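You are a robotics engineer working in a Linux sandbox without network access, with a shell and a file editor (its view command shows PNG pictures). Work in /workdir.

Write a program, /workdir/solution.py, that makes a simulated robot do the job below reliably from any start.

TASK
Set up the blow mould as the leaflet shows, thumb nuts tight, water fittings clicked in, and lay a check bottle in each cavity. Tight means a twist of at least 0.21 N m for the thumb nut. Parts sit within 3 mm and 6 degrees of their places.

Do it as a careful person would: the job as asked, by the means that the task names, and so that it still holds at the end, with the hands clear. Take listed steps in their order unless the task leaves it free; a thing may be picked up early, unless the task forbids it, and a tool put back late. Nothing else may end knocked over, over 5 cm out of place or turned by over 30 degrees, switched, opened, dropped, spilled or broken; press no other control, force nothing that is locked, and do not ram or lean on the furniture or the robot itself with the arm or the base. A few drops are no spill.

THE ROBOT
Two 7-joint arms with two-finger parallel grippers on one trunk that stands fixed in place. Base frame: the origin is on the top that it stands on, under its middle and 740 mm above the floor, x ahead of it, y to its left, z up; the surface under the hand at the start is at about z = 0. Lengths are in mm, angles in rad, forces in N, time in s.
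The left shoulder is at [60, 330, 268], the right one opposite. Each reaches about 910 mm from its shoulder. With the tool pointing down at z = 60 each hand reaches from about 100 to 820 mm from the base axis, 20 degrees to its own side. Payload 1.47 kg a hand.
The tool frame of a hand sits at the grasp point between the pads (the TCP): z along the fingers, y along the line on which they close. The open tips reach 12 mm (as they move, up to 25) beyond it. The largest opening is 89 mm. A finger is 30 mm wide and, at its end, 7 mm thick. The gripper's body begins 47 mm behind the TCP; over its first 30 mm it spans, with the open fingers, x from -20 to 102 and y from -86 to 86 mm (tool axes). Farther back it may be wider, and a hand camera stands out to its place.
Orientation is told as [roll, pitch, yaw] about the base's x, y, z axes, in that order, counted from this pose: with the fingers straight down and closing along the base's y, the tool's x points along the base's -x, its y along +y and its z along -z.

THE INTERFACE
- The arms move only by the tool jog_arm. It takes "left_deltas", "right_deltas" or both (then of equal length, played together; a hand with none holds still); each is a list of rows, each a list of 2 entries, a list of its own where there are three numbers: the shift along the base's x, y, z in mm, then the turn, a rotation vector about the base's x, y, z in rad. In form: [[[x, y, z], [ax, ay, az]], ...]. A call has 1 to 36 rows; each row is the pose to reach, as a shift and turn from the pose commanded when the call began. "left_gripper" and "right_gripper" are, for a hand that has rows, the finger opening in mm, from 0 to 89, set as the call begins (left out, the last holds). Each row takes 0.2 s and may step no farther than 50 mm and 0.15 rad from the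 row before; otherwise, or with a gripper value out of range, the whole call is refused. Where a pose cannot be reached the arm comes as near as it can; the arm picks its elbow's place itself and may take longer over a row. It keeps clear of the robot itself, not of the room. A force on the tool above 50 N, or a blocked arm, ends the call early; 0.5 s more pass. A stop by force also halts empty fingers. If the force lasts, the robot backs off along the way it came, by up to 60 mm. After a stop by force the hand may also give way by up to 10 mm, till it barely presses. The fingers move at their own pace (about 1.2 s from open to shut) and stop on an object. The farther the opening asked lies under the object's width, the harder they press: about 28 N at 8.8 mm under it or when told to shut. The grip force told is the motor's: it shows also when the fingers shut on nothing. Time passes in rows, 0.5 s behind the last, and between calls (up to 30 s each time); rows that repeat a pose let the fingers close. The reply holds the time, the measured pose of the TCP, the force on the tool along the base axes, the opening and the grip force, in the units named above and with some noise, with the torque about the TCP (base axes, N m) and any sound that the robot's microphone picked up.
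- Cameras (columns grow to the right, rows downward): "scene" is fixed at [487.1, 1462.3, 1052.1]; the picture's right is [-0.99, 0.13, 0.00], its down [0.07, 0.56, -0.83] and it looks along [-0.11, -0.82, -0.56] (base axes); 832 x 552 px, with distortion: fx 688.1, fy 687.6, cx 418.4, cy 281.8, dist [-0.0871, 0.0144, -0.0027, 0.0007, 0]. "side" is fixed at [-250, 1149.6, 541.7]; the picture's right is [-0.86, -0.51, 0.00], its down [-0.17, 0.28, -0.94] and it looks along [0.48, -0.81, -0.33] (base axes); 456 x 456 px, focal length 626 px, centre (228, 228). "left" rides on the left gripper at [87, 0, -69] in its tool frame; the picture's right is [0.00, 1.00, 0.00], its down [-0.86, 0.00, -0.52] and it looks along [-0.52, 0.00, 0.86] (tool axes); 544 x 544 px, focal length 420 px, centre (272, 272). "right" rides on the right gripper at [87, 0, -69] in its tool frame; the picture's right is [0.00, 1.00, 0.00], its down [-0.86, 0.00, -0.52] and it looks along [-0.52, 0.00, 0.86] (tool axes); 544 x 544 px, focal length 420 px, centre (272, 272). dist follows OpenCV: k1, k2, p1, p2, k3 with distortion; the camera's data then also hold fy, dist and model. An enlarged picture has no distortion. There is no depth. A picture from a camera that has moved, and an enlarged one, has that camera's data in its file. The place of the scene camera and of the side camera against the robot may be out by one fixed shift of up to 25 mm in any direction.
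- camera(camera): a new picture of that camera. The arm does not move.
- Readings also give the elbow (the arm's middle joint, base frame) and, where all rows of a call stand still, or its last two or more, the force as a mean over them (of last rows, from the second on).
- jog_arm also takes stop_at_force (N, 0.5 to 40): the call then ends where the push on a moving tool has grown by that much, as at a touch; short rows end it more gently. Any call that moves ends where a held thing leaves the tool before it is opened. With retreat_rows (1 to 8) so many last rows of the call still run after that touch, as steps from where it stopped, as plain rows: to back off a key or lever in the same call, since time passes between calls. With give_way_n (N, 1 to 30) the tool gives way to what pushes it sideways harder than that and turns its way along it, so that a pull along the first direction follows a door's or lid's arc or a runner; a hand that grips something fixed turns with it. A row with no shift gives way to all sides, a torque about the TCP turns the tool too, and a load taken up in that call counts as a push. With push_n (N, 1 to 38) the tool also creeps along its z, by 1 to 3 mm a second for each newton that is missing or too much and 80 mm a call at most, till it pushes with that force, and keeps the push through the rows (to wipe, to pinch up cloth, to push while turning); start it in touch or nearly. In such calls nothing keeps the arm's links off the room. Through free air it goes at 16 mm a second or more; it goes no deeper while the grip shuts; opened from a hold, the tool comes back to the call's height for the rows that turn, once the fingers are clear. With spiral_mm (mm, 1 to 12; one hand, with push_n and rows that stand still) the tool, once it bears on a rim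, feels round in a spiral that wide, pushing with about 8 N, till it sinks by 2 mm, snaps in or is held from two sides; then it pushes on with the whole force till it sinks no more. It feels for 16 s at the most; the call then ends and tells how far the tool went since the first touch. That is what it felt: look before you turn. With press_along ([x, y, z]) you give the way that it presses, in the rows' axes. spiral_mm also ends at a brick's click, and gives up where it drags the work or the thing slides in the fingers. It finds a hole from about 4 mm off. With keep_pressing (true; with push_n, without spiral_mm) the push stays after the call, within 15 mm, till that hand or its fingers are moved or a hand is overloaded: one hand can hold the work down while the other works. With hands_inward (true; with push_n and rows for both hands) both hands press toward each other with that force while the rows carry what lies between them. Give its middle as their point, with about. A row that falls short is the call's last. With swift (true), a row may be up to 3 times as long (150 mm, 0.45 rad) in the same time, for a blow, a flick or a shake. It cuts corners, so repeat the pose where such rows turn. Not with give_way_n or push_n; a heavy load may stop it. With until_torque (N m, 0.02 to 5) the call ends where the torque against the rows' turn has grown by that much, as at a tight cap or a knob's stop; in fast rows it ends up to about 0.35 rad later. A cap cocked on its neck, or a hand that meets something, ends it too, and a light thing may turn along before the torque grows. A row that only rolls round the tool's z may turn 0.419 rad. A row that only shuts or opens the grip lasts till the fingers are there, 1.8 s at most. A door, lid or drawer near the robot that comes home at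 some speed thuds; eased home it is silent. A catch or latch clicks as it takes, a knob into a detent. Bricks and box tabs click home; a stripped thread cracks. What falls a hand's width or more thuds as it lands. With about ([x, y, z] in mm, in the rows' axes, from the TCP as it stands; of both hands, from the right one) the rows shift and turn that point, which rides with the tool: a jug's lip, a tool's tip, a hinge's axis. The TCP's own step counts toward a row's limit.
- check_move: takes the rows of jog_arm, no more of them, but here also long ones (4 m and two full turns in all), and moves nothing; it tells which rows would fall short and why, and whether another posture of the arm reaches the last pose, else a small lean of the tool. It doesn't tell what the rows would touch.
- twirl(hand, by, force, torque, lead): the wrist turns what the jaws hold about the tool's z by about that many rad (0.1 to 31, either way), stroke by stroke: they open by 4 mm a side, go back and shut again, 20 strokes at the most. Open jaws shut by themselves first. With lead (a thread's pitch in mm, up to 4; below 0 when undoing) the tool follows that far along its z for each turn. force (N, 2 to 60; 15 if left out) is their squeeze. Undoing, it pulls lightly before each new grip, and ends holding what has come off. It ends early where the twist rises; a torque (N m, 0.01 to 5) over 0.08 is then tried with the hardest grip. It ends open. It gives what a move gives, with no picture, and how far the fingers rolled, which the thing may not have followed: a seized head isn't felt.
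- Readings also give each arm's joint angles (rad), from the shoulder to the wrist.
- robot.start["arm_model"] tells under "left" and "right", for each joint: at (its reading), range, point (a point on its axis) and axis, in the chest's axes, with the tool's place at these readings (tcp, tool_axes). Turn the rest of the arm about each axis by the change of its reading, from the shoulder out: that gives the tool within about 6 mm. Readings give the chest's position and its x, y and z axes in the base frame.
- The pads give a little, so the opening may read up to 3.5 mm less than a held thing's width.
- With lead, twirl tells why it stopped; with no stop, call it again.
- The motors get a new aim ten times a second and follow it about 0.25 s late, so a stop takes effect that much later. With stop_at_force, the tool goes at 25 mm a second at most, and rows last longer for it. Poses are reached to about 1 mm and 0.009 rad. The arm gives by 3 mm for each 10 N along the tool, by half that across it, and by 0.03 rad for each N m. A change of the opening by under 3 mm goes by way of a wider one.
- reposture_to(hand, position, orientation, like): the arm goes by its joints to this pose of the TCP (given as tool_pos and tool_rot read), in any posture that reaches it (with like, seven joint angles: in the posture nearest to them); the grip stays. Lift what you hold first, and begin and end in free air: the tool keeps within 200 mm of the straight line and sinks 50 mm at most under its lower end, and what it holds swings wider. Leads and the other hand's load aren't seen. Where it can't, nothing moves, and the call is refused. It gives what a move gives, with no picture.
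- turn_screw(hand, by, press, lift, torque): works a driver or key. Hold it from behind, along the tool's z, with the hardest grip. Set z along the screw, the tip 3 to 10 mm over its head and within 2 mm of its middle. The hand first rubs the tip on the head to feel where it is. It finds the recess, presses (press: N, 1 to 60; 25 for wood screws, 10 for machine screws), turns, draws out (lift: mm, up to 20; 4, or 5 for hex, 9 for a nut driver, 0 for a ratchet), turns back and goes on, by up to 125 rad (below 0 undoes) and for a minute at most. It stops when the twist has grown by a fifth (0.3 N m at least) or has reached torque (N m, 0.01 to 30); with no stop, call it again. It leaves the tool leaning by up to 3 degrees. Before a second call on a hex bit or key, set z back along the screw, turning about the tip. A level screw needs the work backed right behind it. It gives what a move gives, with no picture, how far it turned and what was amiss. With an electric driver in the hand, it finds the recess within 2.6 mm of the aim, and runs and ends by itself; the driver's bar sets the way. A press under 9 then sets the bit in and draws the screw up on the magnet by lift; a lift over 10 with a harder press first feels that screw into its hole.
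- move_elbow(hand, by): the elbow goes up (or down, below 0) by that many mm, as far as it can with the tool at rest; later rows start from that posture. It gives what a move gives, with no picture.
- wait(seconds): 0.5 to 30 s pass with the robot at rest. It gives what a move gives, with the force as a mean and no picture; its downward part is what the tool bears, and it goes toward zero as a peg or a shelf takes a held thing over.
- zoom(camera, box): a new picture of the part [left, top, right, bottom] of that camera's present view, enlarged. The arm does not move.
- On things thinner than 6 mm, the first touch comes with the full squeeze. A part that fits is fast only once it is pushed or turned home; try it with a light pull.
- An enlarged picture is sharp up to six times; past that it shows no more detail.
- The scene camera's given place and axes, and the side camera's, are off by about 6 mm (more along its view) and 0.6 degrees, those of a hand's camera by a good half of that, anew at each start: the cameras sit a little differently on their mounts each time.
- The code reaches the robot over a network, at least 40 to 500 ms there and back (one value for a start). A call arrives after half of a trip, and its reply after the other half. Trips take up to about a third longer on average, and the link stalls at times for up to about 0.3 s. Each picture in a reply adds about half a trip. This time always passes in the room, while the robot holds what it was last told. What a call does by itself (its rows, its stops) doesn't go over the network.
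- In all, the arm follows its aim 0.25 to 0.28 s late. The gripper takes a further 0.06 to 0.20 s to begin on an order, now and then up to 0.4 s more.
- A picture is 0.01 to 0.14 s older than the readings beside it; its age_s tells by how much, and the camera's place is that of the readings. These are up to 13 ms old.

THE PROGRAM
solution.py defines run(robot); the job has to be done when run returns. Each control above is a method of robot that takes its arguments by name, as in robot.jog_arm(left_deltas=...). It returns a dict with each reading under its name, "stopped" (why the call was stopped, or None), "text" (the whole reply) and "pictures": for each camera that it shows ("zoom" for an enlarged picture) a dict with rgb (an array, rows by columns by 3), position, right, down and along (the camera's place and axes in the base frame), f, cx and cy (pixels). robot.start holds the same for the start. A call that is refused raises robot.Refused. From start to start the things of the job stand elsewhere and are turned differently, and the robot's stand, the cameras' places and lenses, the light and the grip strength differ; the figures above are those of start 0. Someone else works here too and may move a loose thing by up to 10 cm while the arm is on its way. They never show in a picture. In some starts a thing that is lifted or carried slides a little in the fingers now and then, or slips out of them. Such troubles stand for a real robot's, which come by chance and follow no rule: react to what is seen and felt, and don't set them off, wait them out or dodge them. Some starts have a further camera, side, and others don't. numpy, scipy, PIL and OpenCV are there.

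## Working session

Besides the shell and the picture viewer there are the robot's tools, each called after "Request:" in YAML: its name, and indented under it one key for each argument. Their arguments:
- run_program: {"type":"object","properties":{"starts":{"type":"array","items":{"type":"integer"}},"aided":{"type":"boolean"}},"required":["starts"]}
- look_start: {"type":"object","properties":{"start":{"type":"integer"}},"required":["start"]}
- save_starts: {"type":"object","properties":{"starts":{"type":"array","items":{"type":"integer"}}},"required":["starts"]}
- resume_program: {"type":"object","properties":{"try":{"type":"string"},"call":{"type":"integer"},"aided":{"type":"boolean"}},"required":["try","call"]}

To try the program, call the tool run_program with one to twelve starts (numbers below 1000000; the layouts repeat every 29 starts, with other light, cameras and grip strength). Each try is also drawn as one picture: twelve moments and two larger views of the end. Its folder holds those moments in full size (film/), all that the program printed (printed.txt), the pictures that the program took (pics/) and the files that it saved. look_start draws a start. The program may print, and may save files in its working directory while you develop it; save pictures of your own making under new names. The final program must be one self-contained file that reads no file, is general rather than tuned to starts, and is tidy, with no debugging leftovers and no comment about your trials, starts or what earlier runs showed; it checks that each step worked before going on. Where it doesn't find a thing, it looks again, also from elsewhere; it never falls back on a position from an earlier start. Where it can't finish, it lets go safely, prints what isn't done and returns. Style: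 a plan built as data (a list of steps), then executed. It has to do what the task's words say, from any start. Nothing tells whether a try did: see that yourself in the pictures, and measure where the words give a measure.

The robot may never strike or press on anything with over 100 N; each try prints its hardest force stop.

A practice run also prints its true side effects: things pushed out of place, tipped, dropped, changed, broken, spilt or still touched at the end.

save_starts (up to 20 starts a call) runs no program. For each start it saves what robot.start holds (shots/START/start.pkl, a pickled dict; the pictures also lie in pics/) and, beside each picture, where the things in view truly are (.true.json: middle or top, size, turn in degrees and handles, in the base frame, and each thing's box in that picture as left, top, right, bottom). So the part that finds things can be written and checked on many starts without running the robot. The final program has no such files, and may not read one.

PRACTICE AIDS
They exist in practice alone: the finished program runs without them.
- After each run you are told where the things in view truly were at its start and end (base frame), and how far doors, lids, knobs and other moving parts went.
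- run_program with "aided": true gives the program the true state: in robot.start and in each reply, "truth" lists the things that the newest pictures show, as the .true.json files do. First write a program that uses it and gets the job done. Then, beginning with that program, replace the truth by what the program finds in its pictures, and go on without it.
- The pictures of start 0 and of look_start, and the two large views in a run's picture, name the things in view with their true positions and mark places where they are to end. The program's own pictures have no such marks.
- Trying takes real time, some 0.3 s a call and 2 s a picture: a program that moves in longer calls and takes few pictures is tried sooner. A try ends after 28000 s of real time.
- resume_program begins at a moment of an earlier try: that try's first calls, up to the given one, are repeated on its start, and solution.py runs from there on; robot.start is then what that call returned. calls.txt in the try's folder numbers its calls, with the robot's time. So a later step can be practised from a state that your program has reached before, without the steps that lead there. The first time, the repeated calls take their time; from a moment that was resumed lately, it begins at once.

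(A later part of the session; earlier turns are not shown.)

```bash
cd /workdir; cat dev/src/10_geometry.py dev/src/20_things.py
```

```text
"""Set up the blow mould as its leaflet shows. Lengths in mm, angles in rad, forces in N.

The hand cameras are calibrated on the mould. Every thing is then found by fitting the edges of
its model to pictures, and the same models keep the hands clear of the room. PLAN, at the end,
lists the steps.
"""
import contextlib
import functools
import itertools
import warnings
from collections import namedtuple
from dataclasses import dataclass

import cv2
import numpy as np
from numpy.lib.stride_tricks import sliding_window_view
from numpy.linalg import inv, norm
from scipy.optimize import least_squares
from scipy.spatial.transform import Rotation

X, Y, Z = np.eye(3)
HANDS = ("left", "right")
warnings.filterwarnings("ignore", "Gimbal lock")    # a level hand has many sets of angles, and any will do


class Trouble(Exception):
    """Something did not go as it should."""


class Refusal(Trouble):
    """The robot refused a call, and did not move."""


# ---------------------------------------------------------------- poses

def turn(rotvec):
    return Rotation.from_rotvec(rotvec).as_matrix()


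def rotvec(matrix):
    return Rotation.from_matrix(matrix).as_rotvec()


def frame(origin=(0, 0, 0), axes=np.eye(3)):
    pose = np.eye(4)
    pose[:3, :3], pose[:3, 3] = axes, origin
    return pose


def apply(pose, points):
    """Points moved by a pose, or by each of a stack of poses."""
    moved = np.asarray(points, float) @ np.swapaxes(pose[..., :3, :3], -1, -2)
    return moved + (pose[:3, 3] if pose.ndim == 2 else pose[..., None, :3, 3])


def shifted(pose, by):
    pose = pose.copy()
    pose[..., :3, 3] += by
    return pose


def turned(pose, by, about):
    spin = turn(by)
    return frame(about + spin @ (pose[:3, 3] - about), spin @ pose[:3, :3])


def between(a, b, share=0.5):
    spin = rotvec(b[:3, :3] @ a[:3, :3].T)
    return shifted(turned(a, share * spin, a[:3, 3]), share * (b - a)[:3, 3])


def unit(v):
    v = np.asarray(v, float)
    return v / np.maximum(norm(v, axis=-1, keepdims=True), 1e-9)


def angle(a, b):
    return float(np.arccos(np.clip(unit(a) @ unit(b), -1, 1)))


def swing(a, b):
    """The shortest rotation vector that takes direction a to direction b."""
    axis = np.cross(a, b)
    if norm(axis) < 1e-9:
        axis = np.cross(a, X if abs(a[0]) < 0.9 else Y)
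    return unit(axis) * angle(a, b)


def yaw_of(pose):
    return float(np.arctan2(pose[1, 0], pose[0, 0]))


def grid(xs, ys, zs):
    return np.stack(np.meshgrid(xs, ys, zs, indexing="ij"), -1).reshape(-1, 3).astype(float)


def steps(low, high, pitch):
    return np.linspace(low, high, int(np.ceil((high - low) / pitch)) + 1)


def sphere(count):
    """Evenly spread directions."""
    k = np.arange(count)
    z, t = 1 - (2 * k + 1) / count, k * np.pi * (3 - np.sqrt(5))
    return np.column_stack([np.sqrt(1 - z ** 2) * np.cos(t), np.sqrt(1 - z ** 2) * np.sin(t), z])


def circle(count):
    return (np.arange(count) + 0.5) * 2 * np.pi / count


# ---------------------------------------------------------------- shapes

def line(a, b, pitch):
    """Points along a straight edge, each followed by its direction."""
    a, b = np.asarray(a, float), np.asarray(b, float)
    count = max(1, round(norm(b - a) / pitch))
    points = a + np.outer((np.arange(count) + 0.5) / count, b - a)
    return np.hstack([points, np.tile(unit(b - a), (count, 1))])


def ring(centre, radius, pitch, u=X, v=Y):
    t = circle(max(12, round(2 * np.pi * radius / pitch)))[:, None]
    return np.hstack([centre + radius * (np.cos(t) * u + np.sin(t) * v), np.cos(t) * v - np.sin(t) * u])


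class Box:
    def __init__(self, xs, ys, zs):
        self.low, self.high = np.sort([xs, ys, zs]).T.astype(float)
        self.corners = grid(xs, ys, zs)

    def distance(self, points):
        over = np.maximum(self.low - points, points - self.high)
        a, b, c = over[..., 0], over[..., 1], over[..., 2]
        outside = np.sqrt(np.maximum(a, 0) ** 2 + np.maximum(b, 0) ** 2 + np.maximum(c, 0) ** 2)
        return outside + np.minimum(np.maximum(np.maximum(a, b), c), 0)

    def edges(self, pitch):
        return [line(a, b, pitch) for a, b in itertools.combinations(self.corners, 2) if (a != b).sum() == 1]

    def limbs(self, eye, pitch):
        return []

    def skin(self, pitch):
        points = grid(*(steps(a, b, pitch) for a, b in zip(self.low, self.high)))
        return points[self.distance(points) > -1e-6]


class Cone:
    """A cylinder or truncated cone from height h0 (radius r0) to h1 (radius r1) along an axis."""

    def __init__(self, h0, h1, r0, r1=None, at=(0, 0, 0), axis=Z):
        self.h0, self.h1, self.r0, self.r1 = h0, h1, r0, r0 if r1 is None else r1
        self.at, self.axis, self.u, self.v = np.asarray(at, float), axis, np.roll(axis, 1), np.roll(axis, 2)
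        self.ends = [(self.at + self.h0 * axis, self.r0), (self.at + self.h1 * axis, self.r1)]
        self.corners = np.vstack(self.edges(2.5))[:, :3]

    def distance(self, points):
        d = points - self.at
        h = d @ self.axis
        radial = np.hypot(d @ self.u, d @ self.v) - np.interp(h, (self.h0, self.h1), (self.r0, self.r1))
        axial = np.maximum(self.h0 - h, h - self.h1)
        return np.hypot(np.maximum(radial, 0), np.maximum(axial, 0)) + np.minimum(np.maximum(radial, axial), 0)

    def edges(self, pitch):
        return [ring(centre, radius, pitch, self.u, self.v) for centre, radius in self.ends]

    def limbs(self, eye, pitch):
        """The two lines along which the mantle turns away from the eye."""
        d = eye - self.at
        radius = self.r0 + (self.r1 - self.r0) * (d @ self.axis - self.h0) / (self.h1 - self.h0)
        off_axis = np.hypot(d @ self.u, d @ self.v)
        if abs(radius) >= off_axis:
            return []
        middle, half = np.arctan2(d @ self.v, d @ self.u), np.arccos(radius / off_axis)
        ways = [np.cos(t) * self.u + np.sin(t) * self.v for t in (middle - half, middle + half)]
        return [line(*(centre + r * way for centre, r in self.ends), pitch) for way in ways]

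    def skin(self, pitch):
        heights = steps(self.h0, self.h1, pitch)
        radii = np.interp(heights, (self.h0, self.h1), (self.r0, self.r1))
        return np.vstack([ring(self.at + h * self.axis, r, pitch, self.u, self.v)[:, :3]
                          for h, r in zip(heights, radii)])


def lathe(profile, **where):
    """Cones through the (height, radius) points of a profile."""
    return [Cone(h0, h1, r0, r1, **where) for (h0, r0), (h1, r1) in zip(profile, profile[1:]) if h1 > h0]


class Shape:
    """Solids less hollows, with the edges that a camera can see of them."""

    def __init__(self, solids, hollows=(), marks=(), pitch=2.0, clear=False):
        self.solids, self.hollows, self.pitch, self.clear = solids, hollows, pitch, clear
        self.corners = np.vstack([s.corners for s in solids])
        self.low, self.high = self.corners.min(0), self.corners.max(0)
        self.middle = (self.low + self.high) / 2
        self.radius = norm(self.corners - self.middle, axis=1).max()
        edges = np.vstack([e for piece in (*solids, *hollows) for e in piece.edges(pitch)])
        edges = edges[np.unique(edges[:, :3].round(2), axis=0, return_index=True)[1]]
        self.creases = np.vstack([edges[self.is_crease(edges)], *marks])
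        self.skin = np.vstack([s.skin(max(3.0, 1.5 * pitch)) for s in solids])
        self.skin = self.skin[self.distance(self.skin) < 0.05]

    def bulk_distance(self, points):
        return np.minimum.reduce([s.distance(points) for s in self.solids])

    def distance(self, points):
        d = self.bulk_distance(points)
        for hollow in self.hollows:
            d = np.maximum(d, -hollow.distance(points))
        return d

    def is_crease(self, edges):
        u = unit(np.cross(edges[:, 3:], (0.31, 0.53, 0.79)))[:, None]
        v, t = np.cross(edges[:, None, 3:], u), circle(48)[:, None]
        filled = (self.distance(edges[:, None, :3] + 0.15 * (np.cos(t) * u + np.sin(t) * v)) < 0).mean(1)
        return (abs(filled - 0.5) > 0.08) & (abs(filled - 0.5) < 0.45)

    def hides(self, points, eye):
        """Which points the shape hides from the eye, all in its own frame."""
        ways = unit(eye - points)
        nearest = ((self.middle - points) * ways).sum(1)
        near = norm(points + nearest[:, None] * ways - self.middle, axis=1) < self.radius + 0.1
        hidden = np.zeros(len(points), bool)
        along = np.maximum(0.4, nearest - self.radius)
        end = np.minimum(nearest + self.radius, norm(eye - points, axis=1))
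        active = np.flatnonzero(near & (along < end))
        while len(active):
            d = self.distance(points[active] + along[active, None] * ways[active])
            hidden[active] = d < -0.02
            along[active] += np.maximum(d, np.minimum(0.6 * along[active], 2.5))
            active = active[~hidden[active] & (along[active] < end[active])]
        return hidden

    def outline(self, eye):
        """The edge points, with their directions, that an eye in the shape's frame sees."""
        edges = np.vstack([self.creases, *(e for s in self.solids for e in s.limbs(eye, self.pitch))])
        if self.clear:
            edges = edges[~self.hides(edges[:, :3], 2 * edges[:, :3] - eye)]
        return edges[~self.hides(edges[:, :3], eye)]
# ---------------------------------------------------------------- the things of the job

SIDES = (1, -1)
MOULD_TOP, POCKET_FLOOR, POCKET_END, POCKET_Y = 40.0, 24.6, 68.1, 67.9
STUD_X, STUD_TOP, PORT_X, GUIDE_X, HOLE_Y = 68.1, 58.2, -80.0, 28.0, 128.0
INSERT_HEIGHT, INSERT_WIDTH, STEP_HEIGHT = 38.0, 55.9, 15.5

# A way to take hold: the jaws' closing axis, the width, and points that lie midway between the faces.
Hold = namedtuple("Hold", "axis width patch")


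@dataclass(eq=False)
class Kind:
    name: str
    shape: Shape
    colour: str = "grey"
    count: int = 1
    holds: tuple = ()
    likes: tuple = (np.eye(4),)     # the turns that leave it looking the same
    rests: tuple = ()               # its directions that may point up where it is let go, the usual one first
    is_round: bool = False
    berth: float = 0.0              # the room to leave around it


@dataclass(eq=False)
class Thing:
    kind: Kind
    pose: np.ndarray
    views: tuple = ()
    merit: float = 0.0
    placed: bool = False
    rechecked: bool = False     # it was doubted once, and then found in the same place

    @property
    def shape(self):
        return self.kind.shape

    @property
    def middle(self):
        return apply(self.pose, self.shape.middle)

    @property
    def is_level(self):
        """Whether it rests in its usual way."""
        return abs((self.pose[:3, :3] @ self.kind.rests[0])[2] - 1) < 0.003


def bore(low, high, radius, **where):
    """A hole with a rim at each end."""
    return [Cone(low, high, radius, **where), Cone(low - 0.3, high + 0.3, radius, **where)]


def insert_kind(name, colour, block, step, cavity, flat_ends):
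    sides, length = (-INSERT_WIDTH / 2, INSERT_WIDTH / 2), 2 * max(map(abs, block))
    solids = [Box(xs, sides, (0, height)) for xs, height in ((block, INSERT_HEIGHT), (step, STEP_HEIGHT)) if xs]
    where = dict(at=Z * INSERT_HEIGHT, axis=X)
    mouths = [Cone(x - 0.3, x + 0.3, r, **where) for x, r in cavity if x in block]
    lips = [line((a, s * r, INSERT_HEIGHT), (b, s * q, INSERT_HEIGHT), 2)
            for (a, r), (b, q) in zip(cavity, cavity[1:]) for s in SIDES]
    across = grid(steps(*block, 2), [0], steps(0, INSERT_HEIGHT, 2))
    along = grid([0], steps(*sides, 2), steps(0, STEP_HEIGHT - 1, 2))
    holds = tuple(hold for s in SIDES for hold in (Hold(s * Y, INSERT_WIDTH, across), Hold(s * X, length, along)))
    likes = (np.eye(4),) if step else (np.eye(4), frame(axes=turn(Z * np.pi)))
    return Kind(name, Shape(solids, lathe(cavity, **where) + mouths, lips), colour, 2, holds, likes,
                (Z, *(-end for end in flat_ends)))


def round_kind(name, colour, count, profile, hollows, gripped, rests, **looks):
    """A kind that is turned about its z axis. gripped gives the width of each stretch by which it may be held."""
    holds = tuple(Hold(Y, width, grid([0], [0], steps(*stretch, 1))) for stretch, width in gripped.items())
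    likes = tuple(frame(axes=turn(Z * t)) for t in np.arange(24) * np.pi / 12)
    return Kind(name, Shape(lathe(profile), hollows, **{"pitch": 1.0, **looks}), colour, count, holds, likes,
                rests, True)


def fitting_kind(colour):
    profile = [(0, 3.8), (0.9, 4.7), (11, 4.7), (11, 8.87), (16, 8.87), (16, 8.45), (35.9, 8.45)]
    return round_kind(f"{colour} water fitting", colour, 1, profile, bore(20, 35.9, 2.9), {(17, 35): 17.0}, (Z, X))


def mould_shape():
    solids = [Box((-100, 100), (-150, 150), (0, MOULD_TOP)), Box((-70, 70), (-170, 170), (0, 8))]
    hollows, marks = [], []
    for s in SIDES:
        solids += lathe([(MOULD_TOP, 3.8), (STUD_TOP - 1.7, 3.8), (STUD_TOP, 2.9)], at=(s * STUD_X, 0, 0))
        solids += [Cone(8, 12.5, 7.3, at=(x, s * 161, 0)) for x in (-50, 50)]
        across = (s * POCKET_Y - 28.5, s * POCKET_Y + 28.5)
        hollows += [Box((-POCKET_END, POCKET_END), across, (POCKET_FLOOR, z)) for z in (MOULD_TOP, MOULD_TOP + 1)]
        for x, radius in ((GUIDE_X, 6.1), (-GUIDE_X, 6.1), (PORT_X, 5.1)):
            hollows += bore(25, MOULD_TOP, radius, at=(x, s * HOLE_Y, 0))
        marks += [ring(np.array([PORT_X, s * HOLE_Y, MOULD_TOP]), radius, 2) for radius in (9.5, 13.8)]
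    return Shape(solids, hollows, marks, pitch=3.0)


def tray_shape():
    solids = [Box((-120, 120), (-105, 105), (0, 18))]
    solids += [Box((40, 84), (y - 2.6, y + 2.6), (18, 24.5)) for y in (-59, -21, 21, 59)]
    solids += [Cone(18, 26, 2.7, at=(-80, y, 0)) for y in (26, 78)]
    holes = [(-24.5, y, 6.2) for y in (-78, -26, 26, 78)] + [(-80, y, 5.2) for y in (-78, -26)]
    return Shape(solids, [c for x, y, r in holes for c in bore(6, 18, r, at=(x, y, 0))], pitch=3.0)


BASE = insert_kind("base insert", "orange", (-2.86, 18.85), (-18.85, -2.86),
                   [(10.7, 0), (10.7, 19.5), (15.3, 24), (18.85, 24)], [X])
NECK = insert_kind("neck insert", "grey", (-23.35, 7.4), (7.4, 23.35),
                   [(-23.35, 24.3), (-14.9, 17), (4.25, 17), (4.25, 10.9), (7.4, 10.9)], [-X])
BODY = insert_kind("body insert", "grey", (-24.9, 24.9), None, [(-24.9, 23.9), (24.9, 23.9)], [X, -X])
BAR = Kind("clamp bar", Shape([Box((-15, 15), (-105, 105), (-4, 4))], bore(-4, 4, 4.9),
                              [ring(Z * z, 4.9, 0.6) for z in (-4, 4)], pitch=3.0), "grey", 2,
           (Hold(X, 30.0, grid([0], steps(-16, 16, 2), steps(-4, 4, 1))),),
           tuple(frame(axes=turn(axis * np.pi)) for axis in (0 * Z, X, Y, Z)), (Z, -Z))
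NUT = round_kind("thumb nut", "brass", 2, [(0, 8), (4, 8), (4, 13.7), (14, 13.7)], bore(0, 14, 4.4),
                 {(4, 14): 27.4}, (Z, unit(Z + X), X, -Z))
PIN = round_kind("guide pin", "grey", 2, [(0, 4.8), (1, 5.8), (12.8, 5.8), (12.8, 9.9), (16.8, 9.9), (16.8, 6.95),
                                          (51.5, 6.95), (55.2, 4.7)], [], {(18, 51): 14.0}, (Z, X),
                 marks=[ring(Z * 55.2, 4.7, 0.5)])
BUSH = round_kind("guide bush", "brass", 2, [(0, 4.8), (1.1, 5.85), (12.9, 5.85), (12.9, 9.9), (34.9, 9.9)],
                  bore(15, 34.9, 7.25), {(13, 35): 20.0}, (Z, X))
BLUE, RED = fitting_kind("blue"), fitting_kind("red")
BOTTLE = round_kind("check bottle", "clear", 2, [(0, 19), (4.6, 23.2), (58.9, 23.2), (65.5, 16.6), (84.5, 16.6)], [],
                    {(15, 55): 46.7, (71, 84): 35.0}, (X,), pitch=2.0, clear=True)
SMALL_KINDS = (BASE, NECK, BODY, NUT, PIN, BUSH, BLUE, RED, BOTTLE)

MOULD = Kind("mould", mould_shape())
TRAY = Kind("tray", tray_shape())
BAR_REST = Kind("bar rest", Shape([Box((-55, 55), (s * 65, s * 75), (0, 12)) for s in SIDES]
                                  + [Box((-5.5, 5.5), (-65, 65), (0, 5))], pitch=3.0))
LEAFLET = Kind("leaflet", Shape([Box((0, 3), (-210, 210), (0, 300))], pitch=8.0), berth=4)
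LEAFLET_LEAN = turn(Y * np.radians(30))
ARM_COLUMN = Kind("arm column", Shape([Cone(0, 9, 63), Cone(9, 268, 46), Box((-112, -40), (-26, 26), (12, 56))],
                                      pitch=8.0), berth=4)
POLE = Kind("camera pole", Shape([Cone(0, 55, 49), Cone(55, 90, 36), Box((-130, 66), (-32, 32), (85, 110)),
                                  Box((-75, 20), (-20, 20), (110, 350)), Box((-170, -25), (-20, 20), (350, 900))],
                                 pitch=8.0), berth=9)
```

```bash
cd /workdir; cat dev/src/30_fit.py dev/src/35_search.py
```

```text
# ---------------------------------------------------------------- pictures and edge fitting

def in_sight(points, eyes, things):
    """Which points none of the things hides from the eye, or from each point's own eye."""
    seen = np.ones(len(points), bool)
    for thing in things:
        back = inv(thing.pose)
        seen &= ~thing.shape.hides(apply(back, points), apply(back, eyes))
    return seen


def sample(image, pixels):
    return cv2.remap(image, pixels.astype(np.float32), None, cv2.INTER_CUBIC, borderMode=cv2.BORDER_REPLICATE)


def given_pose(picture):
    """The pose that a picture gives for its camera, with the axes right, down and along."""
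    axes = np.column_stack([picture["right"], picture["down"], picture["along"]])
    return frame(picture["position"], turn(rotvec(axes)))


class Camera:
    """A hand's camera."""

    def __init__(self, picture, tool):
        given, read = given_pose(picture), tool @ CAMERA
        self.shift, self.spin = (read - given)[:3, 3], read[:3, :3] @ given[:3, :3].T
        self.correction = np.eye(4)     # how it really sits on its mount
        self.tint = None                # the bench's tint in its pictures

    def read_pose(self, picture):
        """A picture's pose, without the fixed offset that it has against the readings of the tool."""
        given = given_pose(picture)
        return frame(given[:3, 3] + self.shift, self.spin @ given[:3, :3])


class View:
    """A picture with the pose of its camera, and what of the robot screens it."""

    def __init__(self, picture, camera, jaws, balls):
        self.given, self.camera, self.rgb = camera.read_pose(picture), camera, picture["rgb"]
        self.f, self.centre = picture["f"], np.array([picture["cx"], picture["cy"]]) - 0.5
        self.tool = self.given @ inv(CAMERA)
        self.screens, self.balls = [Thing(jaws, self.tool)], balls

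    @property
    def pose(self):
        return self.given @ self.camera.correction

    @property
    def eye(self):
        return self.pose[:3, 3]

    def local(self, points):
        return (points - self.eye) @ self.pose[:3, :3]

    def project(self, points):
        p = self.local(points)
        return self.centre + self.f * p[..., :2] / np.maximum(p[..., 2:], 1.0)

    def scale(self, point):
        """Pixels to a mm at that point."""
        return self.f / max(self.local(point)[2], 1.0)

    def ray(self, pixel):
        xy = (np.asarray(pixel, float) - self.centre) / self.f
        return unit(np.concatenate([xy, np.ones_like(xy[..., :1])], -1) @ self.pose[:3, :3].T)

    def on_level(self, pixel, height):
        ray = self.ray(pixel)
        return self.eye + ray * (height - self.eye[2]) / np.minimum(ray[..., 2:], -1e-3)

    def holds(self, pixels, border=3):
        return ((pixels > border) & (pixels < np.array(self.rgb.shape[1::-1]) - 1 - border)).all(-1)

    def sees(self, points, others=()):
        return self.holds(self.project(points)) & in_sight(points, self.eye, (*self.screens, *others))

    def silhouette(self, things, margin=0.0):
        """The pixels that the things cover, grown by a margin in mm."""
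        mask = np.zeros(self.rgb.shape[:2], np.uint8)
        for thing in things:
            for solid in thing.shape.solids:
                corners = apply(thing.pose, solid.corners)
                if self.local(corners)[:, 2].max() > 1:
                    hull = cv2.convexHull(self.project(corners).clip(-9000, 9000).round().astype(np.int32))
                    cv2.fillConvexPoly(mask, hull, 1)
                    cv2.polylines(mask, [hull], True, 1, int(min(1 + 2 * margin * self.scale(corners.mean(0)), 60)))
        return mask > 0

    @property
    def chroma(self):
        logs = np.log(cv2.GaussianBlur(self.rgb.astype(np.float32), (0, 0), 0.8) + 6)
        return logs[..., [0, 2]] - logs[..., 1:2]

    @property
    @functools.lru_cache(12)
    def colours(self):
        """A mask for each colour, judged against the bench."""
        redder, bluer = np.moveaxis(self.chroma - self.camera.tint, -1, 0)
        cooler = 0.85 * bluer - 0.53 * redder
        red = (redder > 0.3) & (redder > -1.9 * bluer)
        orange = (cooler < -0.27) & (redder > -0.45 * bluer) & ~red
        masks = dict(red=red, orange=orange, brass=(bluer < -0.22) & (redder < -0.45 * bluer),
                     blue=(cooler > 0.55) & (redder < -0.3), grey=(cooler > 0.09) & (cooler < 0.55) & ~red)
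        masks["bench"] = np.hypot(redder, bluer) < 0.09
        masks["clear"] = masks["grey"] | masks["bench"]
        return masks

    @functools.lru_cache(10)
    def blurred(self, sigma):
        return cv2.GaussianBlur(np.sqrt(self.rgb.astype(np.float32) + 8) * 20, (0, 0), sigma)

    def tones(self, sigma):
        """The picture smoothed by about sigma, on a scale that lifts the contrast of dark faces, and that sigma."""
        sigma = 0.8 * 1.5 ** round(np.log(max(sigma, 0.8) / 0.8) / np.log(1.5))
        return self.blurred(sigma), sigma

    def visible_edges(self, shape, pose, others=()):
        edges = shape.outline(apply(inv(pose), self.eye))
        return edges[self.sees(apply(pose, edges[:, :3]), others)]

    def normals(self, edges, pose):
        points = apply(pose, edges[:, :3])
        pixels = self.project(points)
        way = unit(self.project(points + 0.1 * edges[:, 3:] @ pose[:3, :3].T) - pixels)
        return points, pixels, way[:, ::-1] * (1, -1)

    def find_edges(self, pixels, normals, reach):
        """Offset (pixels) and strength (0 to 1) of the likeliest edge across each model point."""
        image, sigma = self.tones(reach / 7)
        offsets = np.linspace(-reach, reach, 29)
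        spots = pixels[:, None] + offsets[:, None] * normals[:, None]
        sideways = (normals[:, ::-1] * (1, -1))[:, None] * 1.5 * sigma
        profile = sum(sample(image, spots + k * sideways) for k in (-1, 0, 1)) / 3
        pitch = offsets[1] - offsets[0]
        slope = norm(profile[:, 2:] - profile[:, :-2], axis=2) / (2 * pitch) * np.hypot(sigma, 1)
        before, here, after = slope[:, :-2], slope[:, 1:-1], slope[:, 2:]
        peaks = (here > before) & (here >= after)
        merit = peaks * here / (here + 8) * np.exp(-(offsets[2:-2] / reach) ** 2 * 1.5)
        best = np.arange(len(pixels)), merit.argmax(1)
        a, b, c = before[best], here[best], after[best]
        offset = offsets[2:-2][best[1]] + pitch * np.clip(0.5 * (a - c) / (a - 2 * b + c - 1e-6), -1, 1)
        return offset, peaks[best] * b ** 2 / (b ** 2 + 9)

    def pulls(self, edges, pose, reach):
        """Each edge point, its gradient (mm across the edge for each mm of shift), its miss and weight."""
        points, pixels, normals = self.normals(edges, pose)
        p = self.local(points)
        scale = self.f / np.median(p[:, 2])
        reach_px = max(reach * scale, 3.0)
        offset, strength = self.find_edges(pixels, normals, reach_px)
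        gradient = np.column_stack([normals, -(normals * p[:, :2]).sum(1) / p[:, 2]]) * self.f / p[:, 2:] / scale
        weight = strength / (1 + (offset / (0.25 * reach_px)) ** 2)
        return points, gradient @ self.pose[:3, :3].T, offset / scale, weight


ON_LEVEL = np.diag([9, 9, 0, 0, 0, 0.2])
ANYHOW = np.diag([9, 9, 9, 0.4, 0.4, 0.4])


def scan(shape, pose, candidates, views, slack, others=()):
    """That one of a stack of candidates near a pose whose edges the views show best, to within slack mm."""
    scores = np.zeros(len(candidates))
    for view in views:
        edges = view.visible_edges(shape, pose, others)
        edges = edges[::1 + len(edges) // 400]
        if len(edges):
            image, sigma = view.tones(slack * view.scale(apply(pose, shape.middle)))
            pixels, across = view.project(apply(candidates, edges[:, :3])), sigma * view.normals(edges, pose)[2]
            step = norm(sample(image, pixels + across) - sample(image, pixels - across), axis=-1)
            scores += (step / (step + 8)).sum(1)
    return candidates[scores.argmax()]


def refine(shape, pose, views, freedom, others=(), reaches=(2.5, 1.6, 1.0, 0.6, 0.4)):
    """Pull a pose onto the pictures' edges. The columns of freedom are its likely shifts and turns."""
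    moved = np.zeros(6)
    for reach in reaches:
        seen = [(view, view.visible_edges(shape, pose, others)) for view in views]
        for _ in range(3):
            about = apply(pose, shape.middle)
            lhs, rhs = np.eye(6), -moved
            for view, edges in seen:
                if len(edges) > 5:
                    points, gradient, miss, weight = view.pulls(edges, pose, reach)
                    rows = np.hstack([gradient, np.cross(points - about, gradient)]) @ freedom
                    weight = weight / max(reach, 0.6) ** 2
                    lhs, rhs = lhs + rows.T @ (rows * weight[:, None]), rhs + rows.T @ (miss * weight)
            step = np.linalg.solve(lhs, rhs)
            moved += step
            step = freedom @ step
            pose = shifted(turned(pose, step[3:], about), step[:3])
    return pose


def agreement(shape, pose, views, others=(), within=0.35):
    """The share of the model's visible edges that the pictures show."""
    votes = [np.zeros(8)]
    for view in views:
        edges = view.visible_edges(shape, pose, others)
        if len(edges):
            _, pixels, normals = view.normals(edges, pose)
            slack = max(within * view.scale(apply(pose, shape.middle)), 0.9)
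            offset, strength = view.find_edges(pixels, normals, 3.5 * slack)
            votes.append(strength * np.exp(-0.5 * (offset / slack) ** 2))
    return float(np.concatenate(votes).mean())


def adjust_camera(shape, pose, views):
    """Fit a camera's mount to its pictures of a level shape. Gives the shape's pose, if enough of them agree."""
    camera, sightings = views[0].camera, []
    for view in views:
        shifts = grid(*[steps(-16, 16, 2)] * 2, [0]) @ view.pose[:3, :3].T
        own = scan(shape, pose, shifted(np.tile(pose, (len(shifts), 1, 1)), shifts), [view], 2)
        own = refine(shape, own, [view], ANYHOW, (), (5, 5, 3, 3, 2, 1.2, 0.8, 0.8))
        marks = view.visible_edges(shape, own)[::10, :3]
        if len(marks) > 15 and agreement(shape, own, [view]) > 0.65:
            sightings.append((view, marks, view.project(apply(own, marks))))

    def misses(p):
        camera.correction = frame(p[:3], turn(p[3:6] / 300))
        trial = pose @ frame((p[6], p[7], 0), turn(Z * p[8] / 300))
        return np.concatenate([0.05 * p] + [(view.project(apply(trial, marks)) - pixels).ravel()
                                            for view, marks, pixels in sightings])

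    best = least_squares(misses, np.zeros(9), loss="soft_l1", f_scale=0.4).x
    if len(sightings) < 3 or np.median(abs(misses(best))) > 0.6:
        return None
    return pose @ frame((best[6], best[7], 0), turn(Z * best[8] / 300))
# ---------------------------------------------------------------- searching pictures

SIGHTS = sphere(200)
BEARINGS = 8
DOUBTFUL, LIKELY, CERTAIN = 0.42, 0.56, 0.68     # merits of a fit


def bench_tint(views):
    """The chroma of the bench, which is the warmest of the large surfaces."""
    chroma = np.vstack([view.chroma[::4, ::4].reshape(-1, 2) for view in views])
    warmth = chroma[:, 0] - chroma[:, 1]
    low, high = np.percentile(warmth, (80, 93))
    guess = np.median(chroma[(warmth >= low) & (warmth <= high)], axis=0)
    return np.median(chroma[norm(chroma - guess, axis=1) < 0.07], axis=0)


def robot_mask(view):
    """The pixels that show the robot's arms and fingers."""
    mask = view.silhouette(view.screens, 3).astype(np.uint8)
    for centre, radius in view.balls:
        rim = centre + (radius + 18) * SIGHTS
        rim = rim[view.local(rim)[:, 2] > 20]
        if len(rim):
            cv2.fillConvexPoly(mask, cv2.convexHull(view.project(rim).round().astype(np.int32)), 1)
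    return mask > 0


class Overview:
    """Several pictures of the bench, read as maps."""
    PITCH = 3.0

    def __init__(self, views):
        self.views = views
        self.xs, self.ys = np.arange(-150, 850, self.PITCH), np.arange(-1050, 1050, self.PITCH)
        self.clear = [~robot_mask(view) for view in views]

    def share(self, colour, height):
        """How much each spot at that height looks of that colour, from -1 to 1; 0 where it is not seen."""
        spots = grid(self.xs, self.ys, [height]).reshape(len(self.xs), -1, 3)
        votes, seen = 0, 0
        for view, clear in zip(self.views, self.clear):
            layers = np.dstack([clear * (2.0 * view.colours[colour] - 1), clear]).astype(np.float32)
            layers = cv2.remap(layers, view.project(spots).astype(np.float32), None, cv2.INTER_LINEAR)
            votes, seen = votes + layers[..., 0], seen + layers[..., 1]
        return votes / np.maximum(seen, 1)

    def bench(self):
        """The lowest and the highest x and y at which the bench is seen."""
        mask = cv2.morphologyEx((self.share("bench", 0) > 0.3).astype(np.uint8), cv2.MORPH_OPEN, np.ones((5, 5)))
        return np.percentile(np.column_stack([self.xs[rows], self.ys[columns]]), (0.05, 99.95), axis=0)

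    def oblongs(self, length, width, height, taken=()):
        """The level poses, best first, at which a grey oblong lies apart from the things already taken."""
        grey = self.share("grey", height)
        spots = grid(self.xs, self.ys, [0]).reshape(*grey.shape, 3)
        for thing in taken:
            local = apply(inv(thing.pose), spots)[..., :2]
            grey[((local > thing.shape.low[:2] - 5) & (local < thing.shape.high[:2] + 5)).all(-1)] = -0.5
        half = int(np.hypot(length, width) / 2 / self.PITCH) + 5
        offsets = grid(*[np.arange(-half, half + 1) * self.PITCH] * 2, [0]).reshape(2 * half + 1, -1, 3)
        scores, yaws = [], steps(-0.2, 0.2, 0.04)
        for yaw in yaws:
            outside = (abs(offsets @ turn(Z * yaw))[..., :2] - (length / 2, width / 2)).max(-1)
            inner, rim = outside < 0, (outside > 0) & (outside < 10)
            scores.append(cv2.filter2D(grey, -1, inner / inner.sum() - rim / rim.sum(), borderType=cv2.BORDER_CONSTANT))
        best, best_yaw = np.max(scores, 0), np.argmax(scores, 0)
        for _ in range(5):
            peak = np.unravel_index(best.argmax(), best.shape)
            yield frame(spots[peak], turn(Z * yaws[best_yaw[peak]]))
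            best[norm(spots - spots[peak], axis=-1) < min(length, width)] = -2


def unexplained(view, room, bench):
    """For each colour, and for sharp edges, the pixels on the bench that the known things do not account for."""
    plain = room.all_of(MOULD, TRAY, BAR, BAR_REST)
    known_edges, scale = np.zeros(view.rgb.shape[:2], np.uint8), view.scale(view.eye * (1, 1, 0))
    for thing in plain:
        for pixel in view.project(apply(thing.pose, view.visible_edges(thing.shape, thing.pose)[:, :3])):
            cv2.circle(known_edges, pixel.round().astype(int).tolist(), 1, 1, -1)
    to_edge = cv2.distanceTransform(1 - known_edges, cv2.DIST_L2, 3) / scale
    ground = view.on_level(np.indices(known_edges.shape)[::-1].transpose(1, 2, 0), 0)[..., :2]
    free = ((ground > bench[0] + 6) & (ground < bench[1] - 6)).all(-1) & ~robot_mask(view)
    free &= ~view.silhouette(room.besides(*plain, *room.all_of(NECK, BODY)), 4)
    beside_inserts = ~view.silhouette(room.all_of(NECK, BODY), 4)
    tones = view.tones(1)[0]
    slope = np.hypot(*(norm(cv2.Sobel(tones, -1, *way), axis=-1) for way in ((1, 0), (0, 1)))) / 8
    masks = {colour: view.colours[colour] & (to_edge > 2) for colour in ("blue", "red", "orange", "brass")}
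    masks["grey"] = view.colours["grey"] & ~view.silhouette(plain, 3) & beside_inserts
    masks["sharp"] = (slope > 20) & (to_edge > 3) & beside_inserts
    return {cue: mask & free for cue, mask in masks.items()}


def blobs(view, mask):
    """The area in square mm and the middle pixel of each patch of a mask."""
    scale = view.scale(view.eye * (1, 1, 0))
    joined = cv2.morphologyEx(mask.astype(np.uint8), cv2.MORPH_CLOSE, np.ones((1 + 2 * round(2 * scale),) * 2))
    joined = cv2.morphologyEx(joined, cv2.MORPH_OPEN, np.ones((3, 3)))
    _, _, stats, middles = cv2.connectedComponentsWithStats(joined)
    return [(area / scale ** 2, middle) for area, middle in zip(stats[1:, cv2.CC_STAT_AREA], middles[1:])]


@functools.cache
def template(shape, sight):
    """Some of the edge points, about the shape's middle, that are seen from one direction."""
    edges = shape.outline(shape.middle + 330 * SIGHTS[sight])
    return edges[np.linspace(0, len(edges) - 1, 130).astype(int)] - (*shape.middle, 0, 0, 0)


def clues(view, colour, centre, pitch, half):
    """Maps around a point, pitch mm to a pixel: edges for each bearing, then the colour."""
    step = view.scale(centre) * pitch
    warp = np.column_stack([np.eye(2) * step, view.project(centre) - half * step])

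    def patch(image):
        return cv2.warpAffine(image, warp, (2 * half + 1,) * 2, flags=cv2.INTER_LINEAR | cv2.WARP_INVERSE_MAP,
                              borderMode=cv2.BORDER_REPLICATE)

    tones = patch(view.tones(0.4 * step)[0])
    across, down = cv2.Sobel(tones, -1, 1, 0, ksize=1), cv2.Sobel(tones, -1, 0, 1, ksize=1)
    energy = (across ** 2 + down ** 2).sum(-1)
    maps = []
    for t in np.arange(BEARINGS) * np.pi / BEARINGS:
        along = ((np.cos(t) * across + np.sin(t) * down) ** 2).sum(-1)
        response = (along / (energy + 1)) ** 4 * energy / (energy + 14 ** 2)
        maps.append(0.5 * response + 0.5 * cv2.dilate(response, np.ones((3, 3))))
    maps.append(patch(cv2.blur(view.colours[colour].astype(np.float32), (1 + int(step),) * 2)))
    return np.array(maps, np.float32)


def guesses(kind, turns, spots, views, count):
    """The poses, with the kind's middle at one of the spots, whose edges and colour suit the views best."""
    shape, centre = kind.shape, spots.mean(0)
    pitch = match_pitch(shape)
    totals = []
    for view in views:
        step = view.scale(centre) * pitch
        offsets = np.round((view.project(spots) - view.project(centre)) / step).astype(int)
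        span, rim = abs(offsets).max(), int(1.3 * shape.radius / pitch) + 1
        windows = sliding_window_view(clues(view, kind.colour, centre, pitch, span + rim), (2 * span + 1,) * 2, (1, 2))
        flatten = (view.project(centre + np.eye(3)) - view.project(centre)) / step
        sights = (turns.transpose(0, 2, 1) @ unit(view.eye - centre) @ SIGHTS.T).argmax(1)
        totals.append((windows, (offsets[:, 1] + span) * (2 * span + 1) + offsets[:, 0] + span, flatten, sights, rim))
    found = []
    for i, spin in enumerate(turns):
        score = 0
        for windows, where, flatten, sights, rim in totals:
            edges, to_map = template(shape, sights[i]), spin.T @ flatten
            pixels, ways = edges[:, :3] @ to_map, edges[:, 3:] @ to_map
            bearing = np.round(np.arctan2(ways[:, 0], -ways[:, 1]) * BEARINGS / np.pi).astype(int) % BEARINGS
            pixels = np.round(np.vstack([pixels, 0.75 * pixels[::4]])).astype(int).clip(-rim, rim) + rim
            layer = np.append(bearing, np.full(len(pixels) - len(bearing), BEARINGS))
            score = score + windows[layer, pixels[:, 1], pixels[:, 0]].mean(0).ravel()[where]
        found.append((score.max(), frame(spots[score.argmax()] - spin @ shape.middle, spin)))
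    poses = []
    for _, pose in sorted(found, key=lambda item: -item[0]):
        if all(np.greater(mismatch(kind, pose, other), (4 * pitch, 0.4)).any() for other in poses):
            poses.append(pose)
        if len(poses) == count:
            break
    return poses


def match_pitch(shape):
    return max(1.0, shape.radius / 18)


def mismatch(kind, a, b):
    """The distance and the angle between two poses of a kind, leaving out turns that do not show."""
    distance = norm(apply(a, kind.shape.middle) - apply(b, kind.shape.middle))
    if kind.is_round:
        return distance, angle(a[:3, 2], b[:3, 2])
    return distance, min(norm(rotvec((inv(a) @ b @ like)[:3, :3])) for like in kind.likes)


def attitudes(kind, usual):
    """Turns in which a kind may lie: as it usually rests, or any."""
    if usual:
        ups, yaws = kind.rests[:1], circle(1 if kind.is_round and kind.rests[0] @ Z else 36)
    elif kind.is_round:
        return turn([swing(Z, axis) for axis in sphere(400)])
    else:
        ups, yaws = [*np.eye(3), *-np.eye(3), *sphere(140)], circle(30)
    return np.array([turn(Z * yaw) @ turn(swing(up, Z)) for up in ups for yaw in yaws])


def merit(thing, views, room):
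    """How well a thing explains the views, from about 0 to 1."""
    others = room.besides(thing)
    if any(other.kind is thing.kind and norm(other.middle - thing.middle) < 9 for other in others):
        return 0.0
    if thing.kind is BOTTLE and any(norm(apply(body.pose, Z * INSERT_HEIGHT) - thing.middle) < 14
                                    for body in room.all_of(BODY) if body.placed):
        return 0.0      # an empty cavity has the same outline
    edges = agreement(thing.shape, thing.pose, views, others)
    inside, spill = [], []
    for view in views:
        colour, body = view.colours[thing.kind.colour], view.silhouette([thing])
        free = ~view.silhouette([*others, *view.screens], 1)
        rim = view.silhouette([thing], 6) & ~view.silhouette([thing], 2) & free
        inside.append(colour[body].sum() / (body.sum() + 1))
        spill.append((view.colours["grey"] if thing.kind is BOTTLE else colour)[rim].sum() / (rim.sum() + 500))
    gap = room.touch(thing)
    unreal = 0.04 * max(0, gap - 1.5) + 0.09 * max(0, -gap - 1.5)
    return edges - max(0, 0.35 - np.mean(inside)) - 0.5 * np.mean(spill) - unreal


def settle(thing, views, room):
    """Set a thing that is nearly level exactly so, on what it rests on."""
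    up = thing.pose[:3, :3] @ thing.kind.rests[0]
    if angle(up, Z) < 0.07:
        thing.pose = turned(thing.pose, swing(up, Z), thing.middle)
        standing = shifted(thing.pose, Z * room.lift_to_stand(thing))
        thing.pose = refine(thing.shape, standing, views, ON_LEVEL, room.besides(thing), (1.6, 1.0, 0.6, 0.4))


def polish(thing, views, room):
    """Refit a thing from nearby poses, as its fit may have caught on a highlight or a shadow."""
    for jolt in np.random.default_rng(0).normal(size=(16, 6)) * np.repeat((2.2, 0.08), 3):
        pose = shifted(turned(thing.pose, jolt[3:], thing.middle), jolt[:3])
        rival = Thing(thing.kind, refine(thing.shape, pose, views, ANYHOW, room.things, (2.2, 1.3, 0.7, 0.4)))
        rival.merit = merit(rival, views, room)
        if rival.merit > thing.merit:
            thing.pose, thing.merit = rival.pose, rival.merit


def identify(kinds, point, views, room):
    """The thing of one of the kinds that best explains the views near a point, if any does at all."""
    found = []
    for usual in (True, False):
        for kind in kinds:
            pitch, reach = match_pitch(kind.shape), 14 + 0.5 * kind.shape.radius
            spots = point + grid(*[np.arange(-reach, reach, 1.3 * pitch)] * 3)
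            spots = spots[(spots[:, 2] > 3) & (room.distance(spots, reach=99) < kind.shape.radius + 2)]
            for pose in guesses(kind, attitudes(kind, usual), spots, views, 2 if usual else 6) if len(spots) else ():
                reaches = np.geomspace(2 * pitch, 0.5, 5)
                found.append(Thing(kind, refine(kind.shape, pose, views, ANYHOW, room.things, reaches), tuple(views)))
                found[-1].merit = merit(found[-1], views, room)
        found = sorted(found, key=lambda thing: -thing.merit)[:3]
        if found and found[0].merit > CERTAIN:
            break
    else:
        for thing in found:
            if thing.merit > DOUBTFUL - 0.08:
                polish(thing, views, room)
    best = max(found, key=lambda thing: thing.merit, default=None)
    if best is None or best.merit < DOUBTFUL:
        return None
    settle(best, views, room)
    return best
```

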